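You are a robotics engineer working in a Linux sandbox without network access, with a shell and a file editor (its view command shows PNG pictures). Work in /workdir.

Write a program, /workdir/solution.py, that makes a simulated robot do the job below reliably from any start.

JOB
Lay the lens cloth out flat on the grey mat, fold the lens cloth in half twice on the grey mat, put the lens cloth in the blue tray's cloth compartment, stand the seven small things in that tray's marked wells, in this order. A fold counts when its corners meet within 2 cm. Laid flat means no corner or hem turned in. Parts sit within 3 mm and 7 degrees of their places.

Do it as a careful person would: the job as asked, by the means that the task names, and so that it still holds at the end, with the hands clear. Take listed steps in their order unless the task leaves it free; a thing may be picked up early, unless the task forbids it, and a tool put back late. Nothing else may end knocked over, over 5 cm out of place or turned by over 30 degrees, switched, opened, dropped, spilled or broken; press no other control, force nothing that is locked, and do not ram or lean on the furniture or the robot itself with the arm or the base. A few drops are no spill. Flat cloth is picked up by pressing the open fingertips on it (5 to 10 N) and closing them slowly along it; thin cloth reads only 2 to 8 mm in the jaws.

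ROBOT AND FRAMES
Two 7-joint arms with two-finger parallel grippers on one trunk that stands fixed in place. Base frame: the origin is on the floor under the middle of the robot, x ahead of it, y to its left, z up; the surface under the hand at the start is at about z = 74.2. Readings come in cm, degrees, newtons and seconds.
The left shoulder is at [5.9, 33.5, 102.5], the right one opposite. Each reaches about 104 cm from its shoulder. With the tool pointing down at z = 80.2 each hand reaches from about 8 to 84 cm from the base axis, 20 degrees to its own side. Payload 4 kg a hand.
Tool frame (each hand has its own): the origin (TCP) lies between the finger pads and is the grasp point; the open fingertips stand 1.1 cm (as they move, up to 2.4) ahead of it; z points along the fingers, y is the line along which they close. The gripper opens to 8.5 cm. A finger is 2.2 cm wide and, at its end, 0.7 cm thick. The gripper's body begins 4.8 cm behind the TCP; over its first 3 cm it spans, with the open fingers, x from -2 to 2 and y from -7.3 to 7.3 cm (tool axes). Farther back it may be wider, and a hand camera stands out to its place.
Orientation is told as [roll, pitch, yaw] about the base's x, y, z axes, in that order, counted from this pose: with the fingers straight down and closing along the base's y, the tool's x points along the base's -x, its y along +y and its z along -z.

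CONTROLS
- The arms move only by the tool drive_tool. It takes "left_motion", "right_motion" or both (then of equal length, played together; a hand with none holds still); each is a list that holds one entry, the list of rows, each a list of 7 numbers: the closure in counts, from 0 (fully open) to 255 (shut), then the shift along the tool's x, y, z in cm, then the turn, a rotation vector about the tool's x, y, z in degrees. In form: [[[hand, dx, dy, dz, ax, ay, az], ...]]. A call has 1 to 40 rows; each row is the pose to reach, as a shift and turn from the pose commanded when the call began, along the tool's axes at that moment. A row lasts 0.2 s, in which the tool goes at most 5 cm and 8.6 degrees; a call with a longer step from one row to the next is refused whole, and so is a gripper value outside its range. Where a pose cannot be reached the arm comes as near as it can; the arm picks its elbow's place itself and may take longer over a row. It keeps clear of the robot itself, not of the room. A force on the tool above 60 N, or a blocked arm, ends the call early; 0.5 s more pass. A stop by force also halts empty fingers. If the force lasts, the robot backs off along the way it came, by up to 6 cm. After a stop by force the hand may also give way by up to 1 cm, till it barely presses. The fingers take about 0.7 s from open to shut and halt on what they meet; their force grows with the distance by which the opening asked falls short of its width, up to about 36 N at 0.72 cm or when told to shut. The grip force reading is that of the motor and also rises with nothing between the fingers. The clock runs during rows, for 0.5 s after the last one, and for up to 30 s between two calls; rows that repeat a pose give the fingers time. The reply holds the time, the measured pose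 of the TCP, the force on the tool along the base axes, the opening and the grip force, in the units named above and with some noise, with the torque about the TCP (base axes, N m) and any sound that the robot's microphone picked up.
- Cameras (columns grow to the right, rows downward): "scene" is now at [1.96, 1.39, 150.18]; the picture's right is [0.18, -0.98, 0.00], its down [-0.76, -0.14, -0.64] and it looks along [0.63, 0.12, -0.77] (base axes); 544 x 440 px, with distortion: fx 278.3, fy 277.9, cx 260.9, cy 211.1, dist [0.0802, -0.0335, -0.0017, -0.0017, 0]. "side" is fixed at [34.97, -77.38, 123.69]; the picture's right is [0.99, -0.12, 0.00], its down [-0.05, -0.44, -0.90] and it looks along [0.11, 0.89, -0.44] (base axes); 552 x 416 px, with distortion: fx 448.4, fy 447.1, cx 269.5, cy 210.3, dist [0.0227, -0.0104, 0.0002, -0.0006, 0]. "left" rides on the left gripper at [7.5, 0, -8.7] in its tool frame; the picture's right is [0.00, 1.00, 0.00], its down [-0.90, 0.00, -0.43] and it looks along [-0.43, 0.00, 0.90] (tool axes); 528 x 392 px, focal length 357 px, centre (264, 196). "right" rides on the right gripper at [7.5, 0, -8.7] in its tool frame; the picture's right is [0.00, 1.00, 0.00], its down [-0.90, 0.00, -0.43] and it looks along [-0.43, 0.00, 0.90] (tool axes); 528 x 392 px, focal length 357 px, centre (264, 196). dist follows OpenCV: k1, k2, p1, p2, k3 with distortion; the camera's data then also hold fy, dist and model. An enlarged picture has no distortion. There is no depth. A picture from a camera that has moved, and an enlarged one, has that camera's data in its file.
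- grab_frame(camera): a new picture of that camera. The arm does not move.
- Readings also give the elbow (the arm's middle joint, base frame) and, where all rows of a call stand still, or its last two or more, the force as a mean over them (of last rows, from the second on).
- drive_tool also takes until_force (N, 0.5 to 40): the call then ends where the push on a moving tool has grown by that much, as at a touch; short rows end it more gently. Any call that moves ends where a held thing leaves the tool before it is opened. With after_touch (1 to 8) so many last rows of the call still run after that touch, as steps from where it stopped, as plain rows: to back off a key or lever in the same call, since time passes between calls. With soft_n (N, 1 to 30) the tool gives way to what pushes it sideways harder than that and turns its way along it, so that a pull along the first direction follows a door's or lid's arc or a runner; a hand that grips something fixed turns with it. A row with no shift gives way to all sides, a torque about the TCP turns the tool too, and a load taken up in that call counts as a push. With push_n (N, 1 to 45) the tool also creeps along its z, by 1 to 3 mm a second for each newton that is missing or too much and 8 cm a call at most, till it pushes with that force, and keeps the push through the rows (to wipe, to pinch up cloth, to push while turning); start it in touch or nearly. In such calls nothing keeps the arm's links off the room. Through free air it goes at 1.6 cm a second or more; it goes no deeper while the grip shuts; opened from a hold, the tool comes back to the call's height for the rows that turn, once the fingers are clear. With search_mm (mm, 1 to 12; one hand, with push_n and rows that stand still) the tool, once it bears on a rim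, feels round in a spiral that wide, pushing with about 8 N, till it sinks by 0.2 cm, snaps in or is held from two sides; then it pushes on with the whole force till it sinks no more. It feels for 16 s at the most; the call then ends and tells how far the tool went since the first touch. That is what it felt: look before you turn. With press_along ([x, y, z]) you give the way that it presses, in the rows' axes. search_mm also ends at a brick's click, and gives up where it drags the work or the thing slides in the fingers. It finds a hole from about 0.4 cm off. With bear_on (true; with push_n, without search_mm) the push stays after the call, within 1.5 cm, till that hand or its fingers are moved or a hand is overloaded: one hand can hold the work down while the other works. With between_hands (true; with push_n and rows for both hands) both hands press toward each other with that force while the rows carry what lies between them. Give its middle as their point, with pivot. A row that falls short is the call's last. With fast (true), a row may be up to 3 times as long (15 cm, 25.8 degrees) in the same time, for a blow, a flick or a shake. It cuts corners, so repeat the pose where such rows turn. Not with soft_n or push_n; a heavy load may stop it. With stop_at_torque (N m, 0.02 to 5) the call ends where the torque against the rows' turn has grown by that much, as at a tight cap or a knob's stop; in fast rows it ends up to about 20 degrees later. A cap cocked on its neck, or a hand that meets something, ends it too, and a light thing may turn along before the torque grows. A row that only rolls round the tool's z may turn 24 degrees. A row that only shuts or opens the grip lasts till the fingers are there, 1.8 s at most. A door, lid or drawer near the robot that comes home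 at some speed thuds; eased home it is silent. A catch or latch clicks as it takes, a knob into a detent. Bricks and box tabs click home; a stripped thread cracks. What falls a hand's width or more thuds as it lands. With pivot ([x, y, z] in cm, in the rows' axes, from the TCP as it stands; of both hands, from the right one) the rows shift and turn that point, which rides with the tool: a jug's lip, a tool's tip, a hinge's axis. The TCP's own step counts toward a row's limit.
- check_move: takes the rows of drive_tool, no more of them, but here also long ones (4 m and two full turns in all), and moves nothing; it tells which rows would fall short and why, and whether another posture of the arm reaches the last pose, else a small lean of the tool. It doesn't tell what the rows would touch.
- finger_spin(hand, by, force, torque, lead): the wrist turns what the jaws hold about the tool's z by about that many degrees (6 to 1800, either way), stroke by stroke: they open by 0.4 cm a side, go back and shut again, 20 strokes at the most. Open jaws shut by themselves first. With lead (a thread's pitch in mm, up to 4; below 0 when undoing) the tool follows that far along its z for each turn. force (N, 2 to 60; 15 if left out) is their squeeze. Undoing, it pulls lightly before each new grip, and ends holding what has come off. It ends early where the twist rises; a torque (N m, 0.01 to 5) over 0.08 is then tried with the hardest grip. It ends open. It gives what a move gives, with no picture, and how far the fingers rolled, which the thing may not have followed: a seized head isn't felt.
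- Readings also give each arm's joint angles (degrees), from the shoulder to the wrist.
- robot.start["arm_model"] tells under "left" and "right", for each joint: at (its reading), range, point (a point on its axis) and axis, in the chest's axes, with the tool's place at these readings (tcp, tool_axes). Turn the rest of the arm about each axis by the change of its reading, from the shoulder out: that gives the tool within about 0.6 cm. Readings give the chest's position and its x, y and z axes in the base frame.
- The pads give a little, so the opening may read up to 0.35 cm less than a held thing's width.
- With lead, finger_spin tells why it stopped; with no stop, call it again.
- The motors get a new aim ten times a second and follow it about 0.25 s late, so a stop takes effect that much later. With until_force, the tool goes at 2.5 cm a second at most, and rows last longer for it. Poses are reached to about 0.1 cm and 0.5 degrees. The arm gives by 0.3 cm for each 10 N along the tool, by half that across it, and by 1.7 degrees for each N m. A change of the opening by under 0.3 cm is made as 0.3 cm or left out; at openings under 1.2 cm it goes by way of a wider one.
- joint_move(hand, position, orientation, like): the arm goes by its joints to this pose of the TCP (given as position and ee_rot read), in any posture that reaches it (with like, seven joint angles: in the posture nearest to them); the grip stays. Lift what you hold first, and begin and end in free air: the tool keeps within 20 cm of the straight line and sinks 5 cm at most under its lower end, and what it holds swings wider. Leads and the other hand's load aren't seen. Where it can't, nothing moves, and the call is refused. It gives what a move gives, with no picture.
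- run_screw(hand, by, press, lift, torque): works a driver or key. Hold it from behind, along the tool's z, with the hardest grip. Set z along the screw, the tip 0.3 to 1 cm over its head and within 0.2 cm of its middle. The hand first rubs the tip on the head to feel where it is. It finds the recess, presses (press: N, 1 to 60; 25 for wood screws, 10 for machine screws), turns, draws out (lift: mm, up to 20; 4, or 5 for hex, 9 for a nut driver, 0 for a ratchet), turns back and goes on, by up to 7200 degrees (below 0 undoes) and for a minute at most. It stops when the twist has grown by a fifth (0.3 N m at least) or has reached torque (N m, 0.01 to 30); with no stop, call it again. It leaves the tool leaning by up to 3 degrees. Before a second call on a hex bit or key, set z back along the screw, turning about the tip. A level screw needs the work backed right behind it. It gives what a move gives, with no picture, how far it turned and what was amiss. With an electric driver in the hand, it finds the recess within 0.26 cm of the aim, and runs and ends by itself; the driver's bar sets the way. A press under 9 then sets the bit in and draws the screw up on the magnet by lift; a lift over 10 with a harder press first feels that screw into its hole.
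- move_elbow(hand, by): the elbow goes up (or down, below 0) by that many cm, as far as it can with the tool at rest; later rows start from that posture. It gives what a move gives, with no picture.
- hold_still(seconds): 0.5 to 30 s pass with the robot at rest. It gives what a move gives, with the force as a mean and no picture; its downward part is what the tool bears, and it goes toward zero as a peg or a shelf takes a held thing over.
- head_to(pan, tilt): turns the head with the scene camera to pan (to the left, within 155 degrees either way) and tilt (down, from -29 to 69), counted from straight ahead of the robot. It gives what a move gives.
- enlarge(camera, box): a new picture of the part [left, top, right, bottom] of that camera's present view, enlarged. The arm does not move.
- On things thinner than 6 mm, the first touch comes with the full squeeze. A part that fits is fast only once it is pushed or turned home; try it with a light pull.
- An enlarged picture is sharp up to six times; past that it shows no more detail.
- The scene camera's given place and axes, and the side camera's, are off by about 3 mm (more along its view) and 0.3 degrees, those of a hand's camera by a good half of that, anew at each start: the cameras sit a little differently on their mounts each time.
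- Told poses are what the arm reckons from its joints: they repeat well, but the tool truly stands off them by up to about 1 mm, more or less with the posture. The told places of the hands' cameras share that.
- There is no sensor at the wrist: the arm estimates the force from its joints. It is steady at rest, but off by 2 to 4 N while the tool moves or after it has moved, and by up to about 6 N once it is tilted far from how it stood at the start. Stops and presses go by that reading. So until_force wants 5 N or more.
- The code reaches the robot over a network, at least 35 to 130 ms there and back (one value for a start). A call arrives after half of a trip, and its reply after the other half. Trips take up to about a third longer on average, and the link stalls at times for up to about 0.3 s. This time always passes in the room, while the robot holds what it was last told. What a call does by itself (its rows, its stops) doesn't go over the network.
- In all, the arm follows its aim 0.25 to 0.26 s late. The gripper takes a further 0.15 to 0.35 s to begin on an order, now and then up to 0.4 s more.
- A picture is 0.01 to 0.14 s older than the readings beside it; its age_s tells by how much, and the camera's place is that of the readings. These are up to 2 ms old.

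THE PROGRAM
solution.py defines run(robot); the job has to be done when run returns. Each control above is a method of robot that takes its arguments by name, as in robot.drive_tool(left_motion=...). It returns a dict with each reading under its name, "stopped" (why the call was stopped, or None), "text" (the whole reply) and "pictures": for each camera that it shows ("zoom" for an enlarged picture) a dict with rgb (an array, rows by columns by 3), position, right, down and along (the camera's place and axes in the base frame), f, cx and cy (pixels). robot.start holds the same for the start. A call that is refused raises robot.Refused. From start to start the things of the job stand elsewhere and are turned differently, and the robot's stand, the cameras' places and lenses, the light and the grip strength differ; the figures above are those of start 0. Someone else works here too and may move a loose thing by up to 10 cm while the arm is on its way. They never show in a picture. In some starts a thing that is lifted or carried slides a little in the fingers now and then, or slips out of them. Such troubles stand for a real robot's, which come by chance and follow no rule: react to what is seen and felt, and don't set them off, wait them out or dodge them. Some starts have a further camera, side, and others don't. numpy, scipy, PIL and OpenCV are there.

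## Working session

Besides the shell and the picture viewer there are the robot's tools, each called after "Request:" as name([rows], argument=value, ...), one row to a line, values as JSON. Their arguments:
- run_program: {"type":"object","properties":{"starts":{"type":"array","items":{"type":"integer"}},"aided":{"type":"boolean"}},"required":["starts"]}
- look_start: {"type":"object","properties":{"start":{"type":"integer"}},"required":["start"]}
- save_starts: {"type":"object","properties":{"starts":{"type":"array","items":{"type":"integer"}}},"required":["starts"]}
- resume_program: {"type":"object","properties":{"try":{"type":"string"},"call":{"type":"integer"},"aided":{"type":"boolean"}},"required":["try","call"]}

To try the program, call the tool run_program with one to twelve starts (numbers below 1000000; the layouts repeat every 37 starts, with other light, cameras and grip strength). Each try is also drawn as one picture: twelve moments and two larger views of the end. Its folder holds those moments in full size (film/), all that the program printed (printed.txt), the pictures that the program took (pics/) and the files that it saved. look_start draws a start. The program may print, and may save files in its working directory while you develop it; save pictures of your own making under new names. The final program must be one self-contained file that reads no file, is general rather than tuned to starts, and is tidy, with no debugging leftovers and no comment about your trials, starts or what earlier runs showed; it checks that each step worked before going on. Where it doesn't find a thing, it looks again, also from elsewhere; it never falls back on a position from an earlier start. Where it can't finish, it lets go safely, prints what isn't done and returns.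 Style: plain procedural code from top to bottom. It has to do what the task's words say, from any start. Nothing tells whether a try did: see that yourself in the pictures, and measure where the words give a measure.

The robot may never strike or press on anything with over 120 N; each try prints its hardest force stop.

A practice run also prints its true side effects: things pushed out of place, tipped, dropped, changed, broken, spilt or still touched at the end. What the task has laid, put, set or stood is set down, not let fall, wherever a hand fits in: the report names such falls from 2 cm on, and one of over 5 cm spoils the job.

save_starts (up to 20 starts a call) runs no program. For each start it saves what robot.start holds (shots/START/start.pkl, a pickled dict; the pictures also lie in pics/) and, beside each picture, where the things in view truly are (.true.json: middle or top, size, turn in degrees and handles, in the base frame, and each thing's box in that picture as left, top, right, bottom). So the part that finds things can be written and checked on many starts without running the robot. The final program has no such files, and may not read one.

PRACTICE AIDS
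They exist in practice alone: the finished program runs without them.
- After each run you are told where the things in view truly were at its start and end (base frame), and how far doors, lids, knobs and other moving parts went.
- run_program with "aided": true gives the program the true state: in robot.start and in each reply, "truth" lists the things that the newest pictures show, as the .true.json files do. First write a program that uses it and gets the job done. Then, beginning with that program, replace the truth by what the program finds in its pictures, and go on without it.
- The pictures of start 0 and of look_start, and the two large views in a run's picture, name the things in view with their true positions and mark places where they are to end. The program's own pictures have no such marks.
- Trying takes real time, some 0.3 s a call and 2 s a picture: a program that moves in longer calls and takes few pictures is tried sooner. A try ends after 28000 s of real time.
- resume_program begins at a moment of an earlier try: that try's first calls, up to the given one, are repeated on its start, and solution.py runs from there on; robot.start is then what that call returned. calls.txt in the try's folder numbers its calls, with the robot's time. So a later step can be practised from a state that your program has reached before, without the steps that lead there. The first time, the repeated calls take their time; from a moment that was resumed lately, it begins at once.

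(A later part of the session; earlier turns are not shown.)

```bash
cd /workdir; cat dev/fold.py; cat dev/main.py
```

```text
# ---------------------------------------------------------------- the cloth: folding it

FOLD_OPENING = 6.6
SCOOP_OPENING = 4.5
LAYER = 0.075


def outline_beyond(cloth, spot, out):
    """The outline's outermost point on the line through spot along out."""
    near = cloth["outline"][abs((cloth["outline"] - spot) @ left_of(out)) < 1.2]
    return spot + ((near - spot) @ out).max() * out


def edge_of(cloth, side):
    """The middle of one side of the outline (a sign along the bench's x or y), and the way out of it."""
    frame = frame_round(cloth)
    out = unit(side_middle(frame, vec(side)) - side_middle(frame, -vec(side)))
    tips = [cloth["outline"][np.argmax(cloth["outline"] @ (out + sign * left_of(out)))] for sign in (1, -1)]
    return outline_beyond(cloth, np.mean(tips, axis=0), out), out


def has_size(cloth, deep, wide):
    """Whether the cloth fills a rectangle of about that size along the bench's x and y."""
    if cloth is None:
        return False
    more = frame_size(cloth) - (deep, wide)
    return -1.6 < more.min() and more.max() < 2.4 and cloth["share"] * CLOTH_SIDE ** 2 > 0.88 * deep * wide


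def draw_off(hands):
    """Opens the hands a little and draws them out of the cloth along their fingers."""
    move({h: [dict(opening=3.0)] for h in hands}, rest=3)
    move({h: [dict(p=pos(h) - 5 * axes(h)[:, 2], step=1.5), dict(p=pos(h) - 5 * axes(h)[:, 2] + 8 * UP)] for h in hands})


def fold_once(cloth):
    """Lifts the cloth by the middles of its side hems and lays it down doubled, with its hems toward the robot."""
    edges = {h: edge_of(cloth, (0, SIDE[h])) for h in HANDS}
    spots = {h: edge - 1.5 * out for h, (edge, out) in edges.items()}
    across, way = unit(spots["left"] - spots["right"]), toward(S["yaw"])
    plans = {h: plan_pinch(h, spots[h], heading(across) + 90, spots[OTHER[h]]) for h in HANDS}
    if len(pinch(plans, FOLD_OPENING)) < 2:
        return let_go(HANDS)
    move({h: [dict(p=vec(spots[h], 92), lean=(0, 0), step=2)] for h in HANDS})
    move({h: [dict(p=pos(h) + vec(2.5 * SIDE[h] * across, 0), step=0.4)] for h in HANDS}, until_force=5)
    half = norm(pos("left") - pos("right")) / 2 - 0.2
    x, y = np.clip(51 - S["mat"][0], -2.0, 12), np.clip(-S["mat"][1] / 4, -1.0, 2.5)

    def stop(h, back, z, tilt):
        p = vec(on_bench(x - back, y + SIDE[h] * half), z)
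        return dict(p=p, step=2.2, lean=-tilt * way, yaw=easy_yaw(h, p, attitude(h)[0]))

    move({h: [stop(h, 20, 92, 0)] for h in HANDS}, rest=3)
    move({h: [stop(h, *point) for point in ((19, 89.5, 5), (13, 85.5, 12), (7, 81.5, 20), (3, 78.7, 25), (0, 77.4, 25))]
          for h in HANDS})
    draw_off(HANDS)


def edge_marks(light, inside, slope):
    """From 0 to 1: how plainly the edge of a layer shows, running slantwise to the side of slope."""
    def rate(blur, order):
        return ndimage.gaussian_filter(light, blur, order=(order, 0))

    plainness = 0
    for raw, degrees in itertools.product((rate(1.2, 2), rate(1.2, 1) - rate(4, 1)), range(20, 71, 10)):
        end = np.round(12 * toward(slope * degrees)).astype(int)
        line = cv2.line(np.zeros((25, 25)), (12 - end).tolist(), (12 + end).tolist(), 1)
        along = cv2.filter2D(raw, -1, line)
        plainness = np.maximum(plainness, along / (np.median(abs(along[inside])) + 1e-9))
    return np.clip(plainness / 6 - 0.9, 0, 1)


def read_corner(pic, corner, inward):
    """The top layer's corner, where the two innermost edges meet, and the tips of the outline; None if unseen."""
    depth, across = np.meshgrid(np.arange(-4, 7, 0.04), np.arange(-6, 6, 0.04), indexing="ij")
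    grid = corner + depth[..., None] * vec(inward, 0) + across[..., None] * vec(left_of(inward), 0)
    pink = sample(pic, pinkness(pic), grid, np.nan)
    cloth, unseen = ndimage.binary_fill_holes(largest(pink > 0.5)), np.isnan(pink)
    if cloth.sum() < 5000:
        return None
    light = np.log(sample(pic, pic["tone"].sum(-1), grid) + 0.02)
    light = light[tuple(ndimage.distance_transform_edt(unseen, return_distances=False, return_indices=True))]
    border, totals = cloth & ~ndimage.binary_erosion(cloth | unseen, iterations=3, border_value=1), []
    for slope in (-1, 1):
        marks = np.maximum(edge_marks(light, ndimage.binary_erosion(cloth, iterations=5), slope) * cloth, border)
        deeper = ndimage.maximum_filter1d(np.roll(marks, -7, 0) * (depth < 6.5), 100, axis=0, origin=-50, mode="constant")
        total = (marks - 0.8 * deeper - (~cloth & ~unseen))[:, ::2][:, ::-slope]
        for k in range(1, total.shape[1]):
            total[:, k] += 0.96 * ndimage.maximum_filter1d(np.roll(total[:, k - 1], -1), 4, origin=-2, mode="constant")
        totals.append(total[:, ::-slope])
    score = np.minimum(*totals) + 0.3 * sum(totals)
    top = grid[:, ::2][np.unravel_index(score.argmax(), score.shape)][:2] - 0.15 * inward
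    bends, rim = cv2.approxPolyDP(contour_of(cloth), 3, True)[:, 0], ndimage.binary_dilation(unseen, iterations=4)
    tips = [grid[b[1], b[0], :2] for a, b, c in zip(np.roll(bends, 1, 0), bends, np.roll(bends, -1, 0))
            if wrap(heading(b - a) - heading(c - b)) > 50 and unit(unit(b - a) + unit(b - c))[1] < -0.6 and not rim[b[1], b[0]]]
    return top, tips or [grid[cloth][depth[cloth].argmin(), :2]]


def look_down(hand, eye, way):
    """A picture from the hand's camera as it stands over eye and looks down and along way."""
    yaw = easy_yaw(hand, eye, wrist_yaw(hand, eye + 7.5 * way, heading(way)))
    p = vec(eye + 7.5 * toward(yaw), 88)
    rise(hand, 88)
    go(hand, dict(p=p, yaw=easy_yaw(hand, p, yaw), lean=(0, 0), opening=FULL_OPENING), rest=2)
    return photo(hand)


def see_corner(hand, corner, inward):
    """Looks into a corner of the folded cloth from outside."""
    pic = look_down(hand, corner[:2] - 12 * inward, inward)
    return read_corner(zoom(hand, pic, level_grid(corner[:2] + 2.5 * inward, 4.5, corner[2], 9)), corner, inward)


def outermost(cloth, way):
    return cloth["outline"][np.argmax(cloth["outline"] @ way)]


def square_up(cloth):
    """Strokes the upper half's corners onto the lower one's; gives the places of both pairs if they meet."""
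    todo, pairs, gaps, stroked = list(HANDS), {}, {}, {h: [9.0] for h in HANDS}
    while todo:
        hand = todo.pop(0)
        inward = toward(S["yaw"] - 45 * SIDE[hand])
        seen = see_corner(hand, vec(outermost(cloth, -inward), MAT_TOP + 0.25), inward)
        if not seen:
            return None
        top, lower = seen[0], max(seen[1], key=lambda tip: norm(tip - seen[0]))
        pairs[hand], gaps[hand] = (top + lower) / 2, norm(lower - top)
        if 0.5 + 0.25 * len(stroked[hand]) < gaps[hand] < stroked[hand][-1] - 0.2:
            stroke(hand, top + 3 * inward, min(gaps[hand], 2.5) * unit(lower - top), MAT_TOP + 0.02)
            stroked[hand].append(gaps[hand] if len(stroked[hand]) < 3 else 0)
            todo = [hand, OTHER[hand]]
    return pairs if max(gaps.values()) < 1.5 else None


def scoop(hand, edge, inward, layers, sweep):
    """Pins the cloth with one finger while the other sweeps its edge up against it, so that all layers are held."""
    def tilt(gap):
        return (math.degrees(LAYER * layers / (max(gap, 1.5) + 0.7)) + 0.5) * inward

    xy = edge + (SCOOP_OPENING / 2 - 0.5) * inward
    yaw = min((wrist_yaw(hand, xy, heading(inward) + quarter) for quarter in (90, -90)),
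              key=lambda yaw: max(abs(swing(hand, xy + shift, yaw)) for shift in sweep))
    hover({hand: dict(xy=xy, yaw=yaw, lean=tilt(SCOOP_OPENING))}, SCOOP_OPENING)
    go(hand, dict(p=vec(xy, MAT_TOP + LAYER * layers + 0.15 + tip_ahead(SCOOP_OPENING)), step=1))
    gaps = vec([SCOOP_OPENING] * 4, np.linspace(SCOOP_OPENING, 1.5, 9), 1.5, 0.5, 0.5)
    play({hand: [(pos(hand) + vec((SCOOP_OPENING - g) / 2 * inward - 2.4 * np.radians(tilt(g) - tilt(SCOOP_OPENING)), 0),
                  tool_axes(yaw, tilt(g)), g * (g > 1)) for g in gaps]}, push_n=8)
    return pos(hand)[:2] + 2.4 * axes(hand)[:2, 2]


def held_at(tips, height, lean, step=2.0):
    """The waypoint that brings the shut fingertips to that height over the mat at tips."""
    return dict(p=vec(tips, MAT_TOP + height) - 2.4 * tool_axes(0, lean)[:, 2], lean=lean, step=step)


def fold_again(cloth, pairs):
    """Lifts the doubled cloth by its hems and its fold, left of the middle, and lays it down in four toward the tray."""
    ahead = left_of(unit(pairs["right"] - pairs["left"]))
    left = left_of(ahead)
    line = np.mean([outline_beyond(cloth, pairs[h] + 4 * ahead, SIDE[h] * left) for h in HANDS], axis=0) + 2.7 * left
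    hem, crease = outline_beyond(cloth, line, -ahead), outline_beyond(cloth, line, ahead)
    end = (-4 - (line - S["mat"]) @ left) * left
    sweep = (end + 18 * left, end)
    far = min(HANDS, key=lambda h: round(max(overreach(h, vec(crease - 3 * ahead + shift, z), -22 * ahead)
                                             for shift, z in zip(sweep, (93.5, 77.5)))))
    near = OTHER[far]
    leans, tips = {near: 25 * ahead, far: -22 * ahead}, {near: scoop(near, hem, ahead, 2, sweep)}
    go(near, held_at(tips[near], 1.2, 33 * ahead), rest=1)
    tips[far] = scoop(far, crease, -ahead, 2, sweep)

    def carry(*stops, **options):
        move({h: [held_at(tips[h] + shift, height, leans[h] + roll * left) for shift, height, roll in stops] for h in HANDS},
             **options)

    carry((0, 5, 0), (0, 17, 0), (sweep[0], 17, 0), rest=3)
    report("hung")
    if len(holding(HANDS)) < 2:
        return let_go(HANDS)
    end = end + 0.5 * ahead
    carry((sweep[0] - 1.8 * left, 13.5, 0), (end + 7.5 * left, 7.7, 8), (end + 3 * left, 3.4, 10), (end, 1.3, 10))
    draw_off(HANDS)


def align_corners(cloth, floor, tolerance):
    """Strokes the four corners together where the folds say that they belong; tells whether they meet."""
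    ahead, left = toward(S["yaw"]), toward(S["yaw"] + 90)
    hand, inward = "right", unit(ahead - left)
    pic = look_down(hand, cloth["middle"] + 13 * inward, -inward)
    cloth = cloth_in(pic, level_grid(cloth["middle"], 14, floor + 0.3, CELL))
    if cloth is None or not 0.17 < cloth["share"] < 0.32:
        return False
    corner, goal = outermost(cloth, -inward), None
    crease, fold = outline_beyond(cloth, corner - 2.5 * left, ahead), outline_beyond(cloth, corner + 3 * ahead, -left)
    for strokes in range(5):
        seen = see_corner(hand, vec(corner, floor + 0.35), inward)
        if not seen:
            return False
        top, tips = seen
        if goal is None:
            goal = np.mean(tips, axis=0)
            goal = goal + max((crease - goal) @ ahead - 14.9, 0) * ahead - max((goal - fold) @ left - 14.8, 0) * left
        spread = max(norm(a - b) for a, b in itertools.combinations([top, goal, *tips], 2))
        report("goal", goal, spread)
        if spread < 1.25 or spread > 4.5 or strokes == 4:
            break
        stray = max([top, *tips], key=lambda tip: norm(tip - goal))
        if norm(stray - top) < 0.5:
            stroke(hand, top + 2.5 * inward, goal - top + 0.2 * unit(goal - top), floor + 0.16)
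        else:
            stroke(hand, stray + 0.6 * inward, goal - stray + 0.4 * unit(goal - stray), floor - 0.03)
    return spread < tolerance


def carry_to_tray(cloth):
    """Takes the folded cloth by its last fold, trails it over the tray's wall and lays it in the compartment."""
    hand, (edge, out), way = "right", edge_of(cloth, (0, -1)), toward(S["tray"][2] - 90)
    goal = in_tray(*COMPARTMENT) - left_of(way)
    tips = scoop(hand, outline_beyond(cloth, edge - 1.5 * left_of(out), out), -out, 4, (0, goal - cloth["middle"]))
    yaw = attitude(hand)[0] + wrap(heading(way) - heading(out))
    go(hand, held_at(tips + 2 * out, 3.5, -10 * out), rest=1)
    if not holding([hand]):
        return let_go([hand])
    path = ((-15, 6.5, 10), (-7, 6.5, 10), (-1, 4, 10), (3, 1.5, 7), (4.2, 0.55, 5))
    go(hand, *[dict(held_at(goal + s * way, height, -lean * way, 1.5), yaw=yaw) for s, height, lean in path], turn=5)
    play({hand: [(pos(hand) + vec(g / 2 * way, 0), axes(hand), g) for g in (1.5, 2.5, 3.5, 4.5, 4.5, 4.5, 4.5)]})
    go(hand, dict(p=pos(hand) + 4 * UP, step=1.5), dict(p=pos(hand) + 12 * UP))


# ---------------------------------------------------------------- the job

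def is_in_compartment(cloth):
    return (abs(from_tray(cloth["outline"]) - COMPARTMENT) < 11).all()


def fold_and_stow(cloth, tolerance):
    """Folds the flat cloth twice and puts it in the tray; tells whether it lies there with its corners together."""
    fold_once(cloth)
    cloth = see_cloth()
    pairs = has_size(cloth, 15, 30) and square_up(cloth)
    cloth = pairs and see_cloth()
    if not cloth or not has_size(cloth, 15, 30) or norm(cloth["middle"] - sum(pairs.values()) / 2) > 9.5:
        return False
    fold_again(cloth, pairs)
    for _ in range(3):
        cloth = see_cloth()
        if not cloth or max(frame_size(cloth)) > 19 or abs(from_bench(cloth["outline"])).max() > MAT_HALF + 1:
            return False
        if not align_corners(cloth, MAT_TOP, tolerance) or not find_tray():
            return False
        carry_to_tray(cloth)
        cloth = see_cloth()
        if cloth and is_in_compartment(cloth):
            return align_corners(cloth, TRAY_FLOOR, tolerance + 0.2)
    return False


def do_job():
    """Gives what could not be done, or None."""
    if not find_bench():
        return "anything, as the grey mat was not found"
    if len(S["hands"]) < 2:
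        return "anything, as only one hand reaches the mat"
    if not find_tray():
        return "anything, as the blue tray was not found"
    survey([kind for kind, thing in THINGS.items() for _ in thing["wells"]])
    for tolerance in (1.5, 1.5, 1.6, 1.6, 1.7, 1.8, 1.8):
        cloth = lay_flat()
        if cloth is None:
            return "laying the lens cloth flat, and all that follows"
        if fold_and_stow(cloth, tolerance):
            missing = stow_things()
            return missing and "standing these in their wells: " + ", ".join(missing)
    return "folding the lens cloth into the tray, and all that follows"


def run(robot):
    begin(robot)
    undone = do_job()
    if "hands" in S:
        park()
    print("Not done: " + undone if undone else "Done.")
```

```bash
cd /workdir; cat dev/fold_071.py; grep -n "def slide" -A22 dev/cloth_071.py; grep -n "def stroke" -A22 dev/cloth_071.py
```

```text
# ---------------------------------------------------------------- the cloth: folding it

FOLD_OPENING = 6.6


def outline_beyond(cloth, spot, out):
    """The outline's outermost point on the line through spot along out."""
    near = cloth["outline"][abs((cloth["outline"] - spot) @ left_of(out)) < 1.2]
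    return spot + ((near - spot) @ out).max() * out


def edge_of(cloth, side):
    """The middle of one side of the outline (a sign along the bench's x or y), and the way out of it."""
    frame = frame_round(cloth)
    out = unit(side_middle(frame, vec(side)) - side_middle(frame, -vec(side)))
    tips = [cloth["outline"][np.argmax(cloth["outline"] @ (out + sign * left_of(out)))] for sign in (1, -1)]
    return outline_beyond(cloth, np.mean(tips, axis=0), out), out


def has_size(cloth, deep, wide):
    """Whether the cloth fills a rectangle of about that size along the bench's x and y."""
    if cloth is None:
        return False
    more = frame_size(cloth) - (deep, wide)
    return -1.6 < more.min() and more.max() < 2.4 and cloth["share"] * CLOTH_SIDE ** 2 > 0.88 * deep * wide


def lay_doubled(ends, way, leans, tilt):
    """Lays the cloth that hangs doubled from both hands down along way, the fold last, and lets it go."""
    def stop(h, back, z, share):
        p = vec(ends[h] - back * way, z)
        return dict(p=p, step=2.2, lean=leans[h] - share * tilt * way, yaw=easy_yaw(h, p, attitude(h)[0]))

    move({h: [stop(h, 20, 92, 0)] for h in HANDS}, rest=3)
    move({h: [stop(h, *point) for point in ((19, 89.5, 0.2), (13, 85.5, 0.5), (7, 81.5, 0.8), (3, 78.7, 1), (0, 77.4, 1))]
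          for h in HANDS})
    move({h: [dict(opening=3.0)] for h in HANDS}, rest=3)
    move({h: [dict(p=pos(h) - 5 * axes(h)[:, 2], step=1.5), dict(p=pos(h) - 5 * axes(h)[:, 2] + 8 * UP)] for h in HANDS})


def fold_once(cloth):
    """Lifts the cloth by the middles of its side hems and lays it down doubled, with its hems toward the robot."""
    edges = {h: edge_of(cloth, (0, SIDE[h])) for h in HANDS}
    spots = {h: edge - 1.5 * out for h, (edge, out) in edges.items()}
    across = unit(spots["left"] - spots["right"])
    plans = {h: plan_pinch(h, spots[h], heading(across) + 90, spots[OTHER[h]]) for h in HANDS}
    if len(pinch(plans, FOLD_OPENING)) < 2:
        return let_go(HANDS)
    move({h: [dict(p=vec(spots[h], 92), lean=(0, 0), step=2)] for h in HANDS})
    move({h: [dict(p=pos(h) + vec(2.5 * SIDE[h] * across, 0), step=0.4)] for h in HANDS}, until_force=5)
    half = norm(pos("left") - pos("right")) / 2 - 0.2
    x, y = np.clip(51 - S["mat"][0], -2.0, 12), np.clip(-S["mat"][1] / 4, -1.0, 2.5)
    lay_doubled({h: on_bench(x, y + SIDE[h] * half) for h in HANDS}, toward(S["yaw"]), {h: vec(0, 0) for h in HANDS}, 25)


def edge_marks(light, inside, slope):
    """From 0 to 1: how plainly the edge of a layer shows, running slantwise to the side of slope."""
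    def rate(blur, order):
        return ndimage.gaussian_filter(light, blur, order=(order, 0))

    plainness = 0
    for raw, degrees in itertools.product((rate(1.2, 2), rate(1.2, 1) - rate(4, 1)), range(20, 71, 10)):
        end = np.round(12 * toward(slope * degrees)).astype(int)
        line = cv2.line(np.zeros((25, 25)), (12 - end).tolist(), (12 + end).tolist(), 1)
        along = cv2.filter2D(raw, -1, line)
        plainness = np.maximum(plainness, along / (np.median(abs(along[inside])) + 1e-9))
    return np.clip(plainness / 6 - 0.9, 0, 1)


def read_corner(pic, corner, inward):
    """The top layer's corner, where the two innermost edges meet, and the tips of the outline; None if unseen."""
    depth, across = np.meshgrid(np.arange(-4, 7, 0.04), np.arange(-6, 6, 0.04), indexing="ij")
    grid = corner + depth[..., None] * vec(inward, 0) + across[..., None] * vec(left_of(inward), 0)
    pink = sample(pic, pinkness(pic), grid, np.nan)
    cloth, unseen = ndimage.binary_fill_holes(largest(pink > 0.5)), np.isnan(pink)
    if cloth.sum() < 5000:
        return None
    light = np.log(sample(pic, pic["tone"].sum(-1), grid) + 0.02)
    light = light[tuple(ndimage.distance_transform_edt(unseen, return_distances=False, return_indices=True))]
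    border, totals = cloth & ~ndimage.binary_erosion(cloth | unseen, iterations=3, border_value=1), []
    for slope in (-1, 1):
        marks = np.maximum(edge_marks(light, ndimage.binary_erosion(cloth, iterations=5), slope) * cloth, border)
        deeper = ndimage.maximum_filter1d(np.roll(marks, -7, 0) * (depth < 6.5), 100, axis=0, origin=-50, mode="constant")
        total = (marks - 0.8 * deeper - (~cloth & ~unseen))[:, ::2][:, ::-slope]
        for k in range(1, total.shape[1]):
            total[:, k] += 0.96 * ndimage.maximum_filter1d(np.roll(total[:, k - 1], -1), 4, origin=-2, mode="constant")
        totals.append(total[:, ::-slope])
    score = np.minimum(*totals) + 0.3 * sum(totals)
    top = grid[:, ::2][np.unravel_index(score.argmax(), score.shape)][:2] - 0.15 * inward
    bends, rim = cv2.approxPolyDP(contour_of(cloth), 3, True)[:, 0], ndimage.binary_dilation(unseen, iterations=4)
    tips = [grid[b[1], b[0], :2] for a, b, c in zip(np.roll(bends, 1, 0), bends, np.roll(bends, -1, 0))
            if wrap(heading(b - a) - heading(c - b)) > 50 and unit(unit(b - a) + unit(b - c))[1] < -0.6 and not rim[b[1], b[0]]]
    return (top, tips) if tips else None


def look_down(hand, eye, way):
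    """A picture from the hand's camera as it stands over eye and looks down and along way."""
    yaw = easy_yaw(hand, eye, wrist_yaw(hand, eye + 7.5 * way, heading(way)))
    p = vec(eye + 7.5 * toward(yaw), 88)
    rise(hand, 88)
    go(hand, dict(p=p, yaw=easy_yaw(hand, p, yaw), lean=(0, 0), opening=FULL_OPENING), rest=2)
    return photo(hand)


def see_corner(hand, corner, inward):
    """Looks into a corner of the folded cloth from outside."""
    pic = look_down(hand, corner[:2] - 12 * inward, inward)
    return read_corner(zoom(hand, pic, level_grid(corner[:2] + 2.5 * inward, 4.5, corner[2], 9)), corner, inward)


def outermost(cloth, way):
    return cloth["outline"][np.argmax(cloth["outline"] @ way)]


def square_up(cloth):
    """Strokes the upper half's corners onto the lower one's; gives the places of both pairs if they meet."""
    todo, pairs, gaps, strokes = list(HANDS), {}, {}, 0
    while todo:
        hand = todo.pop(0)
        inward = toward(S["yaw"] - 45 * SIDE[hand])
        seen = see_corner(hand, vec(outermost(cloth, -inward), MAT_TOP + 0.25), inward)
        if not seen:
            return None
        top, lower = seen[0], max(seen[1], key=lambda tip: norm(tip - seen[0]))
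        pairs[hand], gaps[hand] = (top + lower) / 2, norm(lower - top)
        if gaps[hand] > 0.7 + 0.15 * strokes and strokes < 4:
            stroke([hand], top + 3 * inward, lower - top, MAT_TOP + 0.02)
            todo, strokes = [hand, OTHER[hand]], strokes + 1
    return pairs if max(gaps.values()) < 1.6 else None


def edge_plan(hand, spot, inward, pitch):
    """The pose that sets the outer corners of both fingertips on spot, leaning inward by as much of pitch as is in reach."""
    def plan(degrees):
        a = math.radians(degrees)
        p = vec(spot + (1.05 * math.cos(a) - tip_ahead(FOLD_OPENING) * math.sin(a)) * inward, press_height(FOLD_OPENING, degrees))
        return dict(p=p, xy=p[:2], yaw=wrist_yaw(hand, p, heading(inward)), lean=degrees * inward, pitch=degrees)

    return min(map(plan, range(-4, 31)), key=lambda q: abs(q["pitch"] - pitch) + 9 * abs(overreach(hand, q["p"], q["lean"])))


def stand_over(hand, plan, height):
    go(hand, dict(p=plan["p"] + height * UP, yaw=plan["yaw"], lean=plan["lean"], step=2), rest=1)


def darkest_line(dark):
    """Per column, the row of the smooth line that gathers most of dark; and how far it stands out from other lines."""
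    ahead, behind = dark.copy(), dark.copy()
    for k in range(1, dark.shape[1]):
        ahead[:, k] += ndimage.maximum_filter1d(ahead[:, k - 1], 7)
        behind[:, -1 - k] += ndimage.maximum_filter1d(behind[:, -k], 7)
    through = ahead + behind - dark
    return through.argmax(0), (through.max() / dark.shape[1]) / (1.5 * np.median(abs(dark)))


def see_hems(hand, hem, inward):
    """Looks into the doubled cloth's open side; gives, for both fingertips, the outline's place and the upper hem's depth."""
    along, depth = np.arange(-6, 6, 0.05) + 0.025, np.arange(-2.5, 2.5, 0.03)
    line = np.c_[hem + along[:, None] * left_of(inward), np.full(len(along), MAT_TOP + 0.15)]
    pic = zoom(hand, photo(hand), [line[[0, -1]] + vec(d * inward, 0) for d in (-2, 4)])
    outline = depth[np.argmax(sample(pic, pinkness(pic), line + depth[:, None, None] * vec(inward, 0)) > 0.5, axis=0)]
    line += ndimage.gaussian_filter1d(outline, 5, mode="nearest")[:, None] * vec(inward, 0)
    light = np.log(sample(pic, pic["tone"].sum(-1), line + (depth[:, None, None] + 2.65) * vec(inward, 0)) + 0.02)
    dark = ndimage.gaussian_filter1d(light.reshape(len(depth), -1, 10).mean(-1), 1.3, axis=0, order=2, mode="nearest")
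    rows, strength = darkest_line(dark[4:110])
    return line[[47, 192], :2], (depth[rows[[4, 19]] + 4] + 2.65) * (strength > 2.2)


def bare_lower_hem(hand, hem, inward):
    """Rakes the upper hem's middle back till the lower one shows by a strip; gives the pose to pinch both, or None."""
    for _ in range(6):
        stand_over(hand, edge_plan(hand, hem + 1.5 * inward, inward, 22), 5)
        ends, margins = see_hems(hand, hem, inward)
        hem, inward = ends.mean(0), left_of(unit(ends[0] - ends[1]))
        pitch = max(edge_plan(hand, hem, inward, 22)["pitch"], 10)
        bare = 0.32 / math.tan(math.radians(pitch))
        if margins.min() > bare + 0.15 and margins.mean() < bare + 1.0:
            upper = ends + margins[:, None] * inward
            return edge_plan(hand, upper.mean(0) - bare * inward, left_of(unit(upper[0] - upper[1])), pitch)
        shift = bare + 0.65 - margins.min() if margins.min() <= bare + 0.15 else bare + 0.3 - margins.mean()
        rake = edge_plan(hand, hem + (margins.max() + 1.0) * inward, inward, 0)
        stand_over(hand, rake, 1.2)
        slide(hand, rake["p"] - 0.1 * UP, shift * inward, 0.5)
    return None


def press_and_shut(plans):
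    move({h: [dict(p=plan["p"] + 1.5 * UP, yaw=plan["yaw"], lean=plan["lean"], step=2), dict(p=plan["p"] + 0.15 * UP, step=1)]
          for h, plan in plans.items()}, rest=1)
    play({h: [(pos(h), axes(h), g) for g in (FOLD_OPENING,) * 4 + (0,)] for h in plans}, push_n=8)
    move({h: [dict(p=pos(h) + 0.3 * UP, step=1)] for h in plans})


def strain(plans):
    """How awkward it is for the hands to lift the doubled cloth by these pinches and to lay it down."""
    cost = 0.0
    for (hand, plan), (y, z) in itertools.product(plans.items(), ((0, 0), (15, 15), (-5, 0))):
        p = plan["p"] + vec(y * toward(S["yaw"] + 90), z)
        cost += abs(overreach(hand, p, plan["lean"])) + max(abs(swing(hand, p, plan["yaw"])) - WRIST_SWING, 0) / 3
    return cost - sum(plan["pitch"] for plan in plans.values()) + 3 * max(19 - arms_apart(plans), 0)


def fold_again(cloth, pairs):
    """Lifts the doubled cloth by the middles of its hems and of its fold and lays it down in four, toward the tray."""
    middle, inward = (pairs["left"] + pairs["right"]) / 2, left_of(unit(pairs["right"] - pairs["left"]))
    hem, crease = outline_beyond(cloth, middle, -inward), outline_beyond(cloth, middle, inward) - 0.6 * inward
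    options = {h: {h: edge_plan(h, hem, inward, 22), OTHER[h]: edge_plan(OTHER[h], crease, -inward, 18)} for h in HANDS}
    near = min(HANDS[::-1], key=lambda h: round(strain(options[h])))
    far, plans = OTHER[near], options[near]
    hover({near: plans[near]}, FOLD_OPENING)
    plans[near] = bare_lower_hem(near, hem, inward)
    if plans[near] is None:
        return
    plans[far]["p"][2] += 0.1
    hover({far: plans[far]}, FOLD_OPENING)
    press_and_shut(plans)
    spots, leans = {h: pos(h)[:2] for h in HANDS}, {h: plans[h]["lean"] for h in HANDS}
    move({h: [dict(p=vec(spots[h], 81), lean=leans[h], step=1.2)] for h in HANDS}, rest=1)
    if len(holding(HANDS)) < 2:
        return let_go(HANDS)
    turn, middle = wrap(S["yaw"] - heading(spots[far] - spots[near])), (spots[far] + spots[near]) / 2
    spin, way = turned(turn)[:2, :2], toward(S["yaw"] - 90)
    spots, leans = {h: middle + spin @ (spots[h] - middle) for h in HANDS}, {h: spin @ leans[h] for h in HANDS}
    move({h: [dict(p=vec(spots[h], 92), yaw=attitude(h)[0] + turn, lean=leans[h], step=2)] for h in HANDS})
    lay_doubled({h: spots[h] + (5 - (middle - S["mat"]) @ way) * way for h in HANDS}, way, leans, 15)


def align_corners(cloth, floor, tolerance):
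    """Strokes the four corners together where the folds say that they belong; tells whether they meet."""
    ahead, left = toward(S["yaw"]), toward(S["yaw"] + 90)
    hand, inward = "right", unit(ahead - left)
    pic = look_down(hand, cloth["middle"] + 13 * inward, -inward)
    cloth = cloth_in(pic, level_grid(cloth["middle"], 14, floor + 0.3, CELL))
    if cloth is None or not 0.17 < cloth["share"] < 0.32:
        return False
    corner, goal = outermost(cloth, -inward), None
    crease, fold = outline_beyond(cloth, corner - 2.5 * left, ahead), outline_beyond(cloth, corner + 3 * ahead, -left)
    for strokes in range(5):
        seen = see_corner(hand, vec(corner, floor + 0.35), inward)
        if not seen:
            return False
        top, tips = seen
        if goal is None:
            goal = np.mean(tips, axis=0)
            goal = goal + max((crease - goal) @ ahead - 14.9, 0) * ahead - max((goal - fold) @ left - 14.8, 0) * left
        spread = max(norm(a - b) for a, b in itertools.combinations([top, goal, *tips], 2))
        report(top, tips, goal, spread)
        if spread < 1.25 or spread > 4.5 or strokes == 4:
            break
        stray = max([top, *tips], key=lambda tip: norm(tip - goal))
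        if norm(stray - top) < 0.5:
            stroke([hand], top + 2.5 * inward, goal - top + 0.2 * unit(goal - top), floor + 0.16)
        else:
            stroke([hand], stray + 0.6 * inward, goal - stray + 0.4 * unit(goal - stray), floor - 0.03)
    return spread < tolerance


def scoop(hand, edge, inward):
    """Pins the folded cloth with one finger while the other sweeps its last fold up against it: all layers are held."""
    opening = 6.8
    xy = edge + (opening / 2 - 0.7) * inward
    yaw = min((wrist_yaw(hand, xy, heading(inward) + quarter) for quarter in (90, -90)), key=lambda y: abs(swing(hand, xy, y)))
    hover({hand: dict(xy=xy, yaw=yaw, lean=4 * inward)}, opening)
    go(hand, dict(p=vec(xy, MAT_TOP + 0.4 + tip_ahead(opening)), step=1))
    gaps = vec([opening] * 3, np.linspace(opening, 1.5, 11), [1.5] * 3)
    play({hand: [(pos(hand) + vec((opening - g) / 2 * inward, 0), axes(hand), g * (k < 14)) for k, g in enumerate(gaps)]},
         push_n=8)


def carry_to_tray(cloth):
    """Takes the folded cloth by its last fold, trails it over the tray's wall and lays it in the compartment."""
    hand, (edge, out), way = "right", edge_of(cloth, (0, -1)), toward(S["tray"][2] - 90)
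    scoop(hand, edge - 2.2 * left_of(out), -out)
    yaw = attitude(hand)[0] + wrap(heading(way) - heading(out))
    go(hand, dict(p=vec(pos(hand)[:2] + 2 * out, 80), lean=-10 * out, step=1.5), rest=1)
    if not holding([hand]):
        return let_go([hand])
    goal = in_tray(*COMPARTMENT) - 1.4 * left_of(way)
    path = ((-15, 83, 10), (-7, 83, 10), (-1, 81, 10), (3.8, 78.8, 15))
    go(hand, *[dict(p=vec(goal + s * way, z), yaw=yaw, lean=-lean * way, step=1.5) for s, z, lean in path], turn=5)
    go(hand, dict(opening=4), rest=3)
    go(hand, dict(p=pos(hand) - 4 * axes(hand)[:, 2], step=1.5), dict(p=pos(hand) + 10 * UP))
219:def slide(hand, p, shift, speed):
220-    """Sets the hand down at p from just above it, draws it along by shift and lifts it a little."""
221-    end = p + vec(shift, 0)
222-    go(hand, dict(p=p + 0.6 * UP, step=1), dict(p=p, step=0.3), dict(p=p), dict(p=end, step=speed), dict(p=end),
223-       dict(p=end + 2 * UP, step=1))
224-
225-
226-def stroke(hands, xy, shift, z, speed=0.6):
227-    """Draws the shut fingertips of the handier hand from xy by shift, at the height z."""
228-    plans = {h: plan_press(h, xy, xy + toward(bearing(h, xy) - 90 * SIDE[h]), shift) for h in hands}
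229-    hand = min(hands, key=lambda h: plans[h]["cost"] + norm(xy - SHOULDER[h][:2]) / 2)
230-    plan = plans[hand]
231-    p = vec(plan["xy"], z + np.abs(tool_axes(plan["yaw"], plan["lean"])[2]) @ (1.0, 0.65, tip_ahead(0)))
232-    rise(hand, 88)
233-    go(hand, dict(p=vec(p[:2], 88), yaw=plan["yaw"], lean=plan["lean"], opening=0), dict(p=p + 2 * UP, step=3), rest=1)
234-    slide(hand, p, shift, speed)
235-    rise(hand, 88)
236-
237-
238-def brush_out(cloth, key, height):
239-    """Brushes outward just over a corner, which turns back what lies folded on top there."""
240-    corner = frame_round(cloth)[key]
241-    gap = corner - cloth["outline"][np.argmin(np.linalg.norm(cloth["outline"] - corner, axis=1))]
226:def stroke(hands, xy, shift, z, speed=0.6):
227-    """Draws the shut fingertips of the handier hand from xy by shift, at the height z."""
228-    plans = {h: plan_press(h, xy, xy + toward(bearing(h, xy) - 90 * SIDE[h]), shift) for h in hands}
229-    hand = min(hands, key=lambda h: plans[h]["cost"] + norm(xy - SHOULDER[h][:2]) / 2)
230-    plan = plans[hand]
231-    p = vec(plan["xy"], z + np.abs(tool_axes(plan["yaw"], plan["lean"])[2]) @ (1.0, 0.65, tip_ahead(0)))
232-    rise(hand, 88)
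233-    go(hand, dict(p=vec(p[:2], 88), yaw=plan["yaw"], lean=plan["lean"], opening=0), dict(p=p + 2 * UP, step=3), rest=1)
234-    slide(hand, p, shift, speed)
235-    rise(hand, 88)
236-
237-
238-def brush_out(cloth, key, height):
239-    """Brushes outward just over a corner, which turns back what lies folded on top there."""
240-    corner = frame_round(cloth)[key]
241-    gap = corner - cloth["outline"][np.argmin(np.linalg.norm(cloth["outline"] - corner, axis=1))]
242-    way = unit(unit(gap) + unit(corner - cloth["middle"]))
243-    stroke(HANDS, corner - 2 * gap - 2.5 * way, 2 * gap + 3 * way, MAT_TOP + height, 1.2)
244-
245-
246-def drag_side(cloth, side, least):
247-    """Draws one side (a sign along the bench's x or y) outward to its place on the mat, and by least at any rate."""
248-    frame = frame_round(cloth)
```

```bash
cd /workdir; cat dev/dbg.py dev/dcloth.py dev/dfold.py dev/dthings.py dev/b2.py dev/ehead.py dev/chk.py; cat dev/l.sh
```

```text
import pickle, time, builtins
LOG=open("log.txt","w")
def print(*a):
    builtins.print(*[np.round(x,2) if isinstance(x,(np.ndarray,float)) else x for x in a], file=LOG, flush=True)
def dump(name, obj):
    pickle.dump(obj, open(name + ".pkl", "wb"))
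def truth(name):
    return [t for t in S.get("truth",{}).values() if t["name"] == name]
def st(tag, h="left"):
    n=S["now"]; y,l=attitude(h)
    print(tag, h[0], n["t"], n[h+"_position"], round(y), l.round(), "F", n[h+"_ft_force"], "w", n[h+"_grip_width"], n[h+"_grasp_force"], (n["stopped"] or "")[:90])
class Spy:
    def __init__(s, r): s.r=r; s.start=r.start; s.Refused=r.Refused; s.n=0; S["t0"]=time.time()
    def __getattr__(s, name):
        def call(**k):
            s.n+=1
            r=getattr(s.r,name)(**k)
            ts=r.get("truth") or []
            if ts and name in ("grab_frame","enlarge"):
                old={k:t for k,t in S.get("truth",{}).items() if t["name"] not in {u["name"] for u in ts}}
                S["truth"]={**old,**{(t["name"],i):t for i,t in enumerate(ts)}}
            extra=[x[:200] for x in r["text"].split("\n") if x and not x.startswith(("t:","left","right","chest","head","stopped"))]
            extra=[x for x in extra if not x.startswith("stops so far")]
            if name not in ("grab_frame","enlarge") and (extra or r.get("stopped")) and "as much as was asked" not in (r.get("stopped") or ""): print("    #%d"%s.n, name, (r.get("stopped") or "")[:110], *extra)
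            return r
        return call
_begin=begin
def begin(robot): _begin(Spy(robot))
def mark(*a): print("#%d t=%.0f rt=%.0f"%(S["robot"].n,S["now"]["t"],time.time()-S["t0"]),*a)
def corners():
    return np.array(truth("lens cloth")[0]["own_corners"])[:,:2]
def wait(s):
    return note(S["robot"].hold_still(seconds=s))
class Late(Exception): pass
CAP=1100
def late():
    if time.time()-S["t0"]>CAP: raise Late()
def wrapf(name, after):
    f=globals()[name]
    def g(*a,**k):
        r=f(*a,**k); after(r,*a,**k); return r
    globals()[name]=g
def _seen(c):
    if c is None: mark("no cloth"); return
    t=truth("lens cloth"); S["k"]=S.get("k",0)+1; S["last"]=c
    mark("see",S["k"],"share",c["share"],"size",frame_size(c),"gaps",vec(list(corner_gaps(c).values())),*((t[0]["lies_open"],np.round(from_bench(corners()),1).tolist()) if t else ()))
    S["vc"]=on_bench(0,3 if from_bench(c["middle"])[1]>-20 else -25); g=level_grid(S["vc"],33,MAT_TOP,0.2); S["im"]=sample(c["pic"],c["pic"]["rgb"],g)
    if t:
        for q in corners(): cv2.circle(S["im"],px(q),3,(0,255,0),1)
    cv2.putText(S["im"],"%d #%d %.2f"%(S["k"],S["robot"].n,c["share"]),(3,14),0,0.5,(255,255,0),1); save()
    dump("c%02d"%S["k"],({k:v for k,v in c["pic"].items() if k!="tone"},S["white"]["scene"],S["mat"],S["yaw"],t)); late()
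def px(q): return tuple(int(v) for v in ((S["vc"]+33-q)/0.2)[::-1])
def save(): cv2.imwrite("v%02d.png"%S["k"],S["im"][...,::-1])
wrapf("see_cloth",_seen)
def _pinched(r,plans,*a,**k):
    for h,p in plans.items():
        d=toward(p["yaw"]+90)*2.7; cv2.line(S["im"],px(p["xy"]-d),px(p["xy"]+d),(0,255,255) if h=="left" else (255,255,0),2 if h in r else 1)
        print("   pinch",h,from_bench(p["xy"]),round(p["yaw"]),p["lean"],"cost",round(p.get("cost",0)),"w",width(h),"err",norm(pos(h)[:2]-p["xy"]))
    save()
wrapf("pinch",_pinched)
wrapf("lay_with_two",lambda r,p,*a:print("   two:",*a))
wrapf("drag",lambda r,c,s:print("   drag",from_bench(np.array(c)).round(1).tolist(),np.round(s,1).tolist()))
_lay=lay
def lay(hands,*a):
    print("   lay",[width(h) for h in hands],norm(pos("left")-pos("right"))); _lay(hands,*a)

def spread():
    c=np.array(truth("lens cloth")[0]["own_corners"]); return vec([norm(c[i]-c[j]) for i,j in ((0,1),(1,2),(2,3),(3,0),(0,2),(1,3))])
def hung0():
    p=zoom("scene",S["scene"],[vec(pos(h)[:2]+d,z) for h in HANDS for z in (73,93) for d in (vec(0,8),vec(0,-8))])
    cv2.imwrite("h%02d.png"%S["k"],p["rgb"][...,::-1]); print("   hung",[width(h) for h in HANDS],truth("lens cloth")[0]["own_corners"])
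def tc(fresh=True):
    if fresh: photo("scene")
    return np.array(truth("lens cloth")[0]["own_corners"])
def tcs(tag,fresh=False):
    if not truth("lens cloth") or "order" not in S: return mark(tag)
    c=tc(fresh); l=from_bench(c); o=S["order"]; l0=l[o[0]]
    mark(tag,l0.round(1),str(np.c_[l-l0,c[:,2]-74.3][o].round(1).tolist()).replace(" ",""),"P",round(norm(l[o[0]]-l[o[1]]),1),round(norm(l[o[2]]-l[o[3]]),1),"XY",round(max(norm(a-b) for a in l for b in l),1),"3D",round(max(norm(a-b) for a in c for b in c),1),"top",truth("lens cloth")[0]["top_z"])
def flat_order():
    """B right, T right, B left, T left"""
    l=from_bench(tc(False)); m=l.mean(0)
    S["order"]=[int(np.flatnonzero(((l[:,0]>m[0])==a)&((l[:,1]>m[1])==b))[0]) for b in (False,True) for a in (True,False)]
def keepim(tag,pic,extra=None,pts=()):
    S["ns"]=S.get("ns",0)+1; im=pic["rgb"][...,::-1].copy(); T=truth("lens cloth")
    if T and "order" in S:
        for k,q in enumerate(project(pic,np.array(T[0]["own_corners"])[S["order"]])): cv2.circle(im,tuple(q.round().astype(int).tolist()),3,((0,255,0),(0,255,255),(255,255,0),(255,0,0))[k],1)
    for k,q in enumerate(pts): cv2.drawMarker(im,tuple(project(pic,q).round().astype(int).tolist()),(0,0,255) if k else (255,255,255),cv2.MARKER_CROSS,14,1)
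    cv2.putText(im,"%d %s"%(S["ns"],tag),(3,18),0,0.6,(0,255,255),2); cv2.imwrite("s%02d.png"%S["ns"],im)
    dump("P%02d"%S["ns"],dict(tag=tag,pic={k:v for k,v in pic.items() if k!="tone"},white=np.median((pic["rgb"]/np.maximum(pic["tone"],1e-6))[::9,::9].reshape(-1,3),0),mat=S["mat"],yaw=S["yaw"],true=np.array(T[0]["own_corners"])[S["order"]] if T and "order" in S else None,extra=extra))
def before(name,hook):
    f=globals()[name]
    def g(*a,**k): hook(*a,**k); return f(*a,**k)
    globals()[name]=g
_zoom=zoom
def zoom(camera,pic,points):
    S["z"]=_zoom(camera,pic,points); return S["z"]
def _corner(r,h,c,i):
    tcs("  corner %s"%h[0]+(" top %s tips %s"%(from_bench(r[0]).round(1),[(t-r[0]).round(1).tolist() for t in r[1]]) if r else " NONE"))
    keepim("corner "+h,S["z"],(c,i,0.5),[vec(q,c[2]) for q in [r[0]]+r[1]] if r else ())
wrapf("see_corner",_corner)
wrapf("look_down",lambda r,h,e,w:w@toward(S["yaw"])<0 and keepim("whole",r,(e,w)))
def report(tag,*a):
    if tag=="goal": print("      goal",from_bench(a[0]).round(1),"SPREAD",a[1])
    else: tcs("  %s w %s y %.1f"%(tag,[width(h) for h in HANDS],from_bench(pos("right"))[1]),True)
wrapf("scoop",lambda r,h,*a:print("   scoop",h,"w",width(h)))
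before("stroke",lambda hs,xy,s,z,*a:print("   stroke",from_bench(xy).round(1),s.round(1),"z",z))
before("brush_out",lambda c,k,g:print("   brush",from_bench(k).round(1),g.round(1)))
wrapf("settle_posture",lambda r,h,*a:print("   settle",h))
def _flat(c): flat_order(); tcs("FLAT"); keepim("flat",c["pic"])
before("fold_once",_flat)
before("square_up",lambda c:tcs("FOLD1 %s"%frame_size(c).round(1)) or keepim("fold1",c["pic"]))
before("fold_again",lambda c,p:tcs("SQUARED %s"%frame_size(c).round(1)) or keepim("squared",c["pic"],p))
before("align_corners",lambda c,f,t:tcs("%s %s"%("TRAY" if f>MAT_TOP else "FOLD2",frame_size(c).round(1))) or keepim("tray" if f>MAT_TOP else "fold2",c["pic"]))
wrapf("align_corners",lambda r,c,f,t:tcs("ALIGNED %s %s"%("tray" if f>MAT_TOP else "mat",r)))
wrapf("fold_and_stow",lambda r,c,t:tcs("RESULT %s"%r))
def tof(kind,xy):
    ts=truth(kind)
    return min(ts,key=lambda t:norm(vec(t["centre"][:2])-xy)) if ts else None
def tell(th):
    if th is None: return "None"
    t=tof(th["kind"],th["xy"]); s="%s %s %s sc %.2f fit %.2f"%(th["kind"][:9],"up" if th["stands"] else "LYING",from_bench(th["xy"]).round(1),th["score"],th.get("fit",0))
    if t: s+=" err %s tilt %s"%((th["xy"]-t["centre"][:2]).round(2),t["tilt"])+(" dyaw %.1f"%wrap(heading(th["R"][:,0])-t["yaw"],180) if th["kind"]==BOX else "")
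    if t and "joint" in th: s+=" joint %s"%(th["joint"]-t["centre"][:2]).round(2)
    return s
_shaded=shaded
def shaded(pic):
    p=_shaded(pic); S["views"]=S.get("views",[])[-3:]+[p]; return p
def keep(tag,n,extra=None):
    S["nk"]=S.get("nk",0)+1; vs=S["views"][-n:]
    dump("%s%02d"%(tag,S["nk"]),([{k:v for k,v in p.items() if k not in("tone","shade")} for p in vs],[np.median((p["rgb"]/np.maximum(p["tone"],1e-6))[::9,::9].reshape(-1,3),0) for p in vs],S["mat"],S["yaw"],S.get("tray"),list(S["truth"].values()) if "truth" in S else [],extra))
    return "%s%02d"%(tag,S["nk"])
_lc=look_closely
def look_closely(hand,rough):
    r=_lc(hand,rough); mark("look",hand,tell(r),keep("K",3,(rough,r))); late(); return r
wrapf("survey",lambda r,k,*a:mark("survey",len(S["loose"]),"of",len(k),[tell(t) for t in r[:2]],keep("V",2,k)))
wrapf("take",lambda r,h,t,p:print("   take",r,"w",width(h),"swing",round(swing(h,p["p"],p["yaw"])),"pitch",p["pitch"],"cost",round(p["cost"])))
def _ft(r,views,half):
    t=truth("lens care tray"); print("   tray",r,(S["tray"]-vec(t[0]["centre"][:2],t[0]["yaw"]+90)) if t else S["tray"],best_place(BLOCK,views,in_tray(*BLOCK_MIDDLE),[turned(S["tray"][2])],0.25,0.25)["score"].round(2),keep("T",len(views)))
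wrapf("fit_tray",_ft)
wrapf("lower",lambda r,h,p,l,f:print("   lower dz",pos(h)[2]-p[2],"F",S["now"][h+"_ft_force"],"w",width(h)))
wrapf("put_in_well",lambda r,h,t,*a:mark("PUT",t["kind"],r))
wrapf("set_down",lambda r,h,*a:mark("set",h,r is not None))
wrapf("stand_up",lambda r,h,*a:mark("stand_up",h,r is not None))
CAP=3000
_run=run
def run(robot):
    try: _run(robot)
    except Late: mark("late"); park()
    except Exception:
        import traceback; print(traceback.format_exc())
def restore(robot):
    begin(robot); note(S["robot"].hold_still(seconds=0.5)); pic=photo("scene"); m=truth("grey mat")[0]
    S.update(mat=vec(m["top"][:2]),yaw=m["yaw"]+90.0,hands=list(HANDS),opening={h:width(h) for h in HANDS})
    S["tray"]=vec(on_bench(-1.5,-32),S["yaw"])
    g=level_grid(S["mat"],18,MAT_TOP,0.5); t=sample(pic,pic["rgb"].astype(np.float32),g).reshape(-1,3); t=t[t[:,0]<1.1*t[:,1]]
    for c in CAMERAS+("side",): S["white"][c]=np.median(t,0)*WHITE_OVER_MAT
    globals()["CAP"]=1e9; S["pics"]={"scene":pic}
def shot(tag,mid,half,cam="side"):
    if cam not in S["pics"]: S["pics"][cam]=photo(cam)
    pts=[vec(mid)+vec(a,b,c) for a in (-half,half) for b in (-half,half) for c in (-half/2,half/2)]
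    keepim(tag,_zoom(cam,S["pics"][cam],pts)); tcs(tag+" w %s"%[width(h) for h in HANDS])
import sys,ast,builtins,symtable
src=open('/workdir/solution.py').read()
top=symtable.symtable(src,'s','exec')
defined={s.get_name() for s in top.get_symbols() if s.is_assigned() or s.is_imported() or s.is_namespace()}|set(dir(builtins))
used=set()
def walk(t):
    for s in t.get_symbols():
        if s.is_referenced() and (s.is_global() or t is top):
            used.add(s.get_name())
            if s.get_name() not in defined: print('UNDEFINED',s.get_name(),'in',t.get_name())
    for c in t.get_children(): walk(c)
walk(top)
if len(sys.argv)>1: print('unused',sorted(defined-used-set(dir(builtins))))
print('lines',src.count('\n'))
d=$(ls -d /workdir/runs/* | tail -${1:-1}); for x in $d; do echo $x; grep -v " see " $x/log.txt | sed -E 's/ t=[0-9]+ rt=/ /; s/ 3D [0-9.]+//; s/ P [0-9.]+ [0-9.]+//' | cut -c1-200; cat $x/printed.txt | tail -5; done; python3 /workdir/dev/ms.py $(basename $x) ${2:-400} > /dev/null
```

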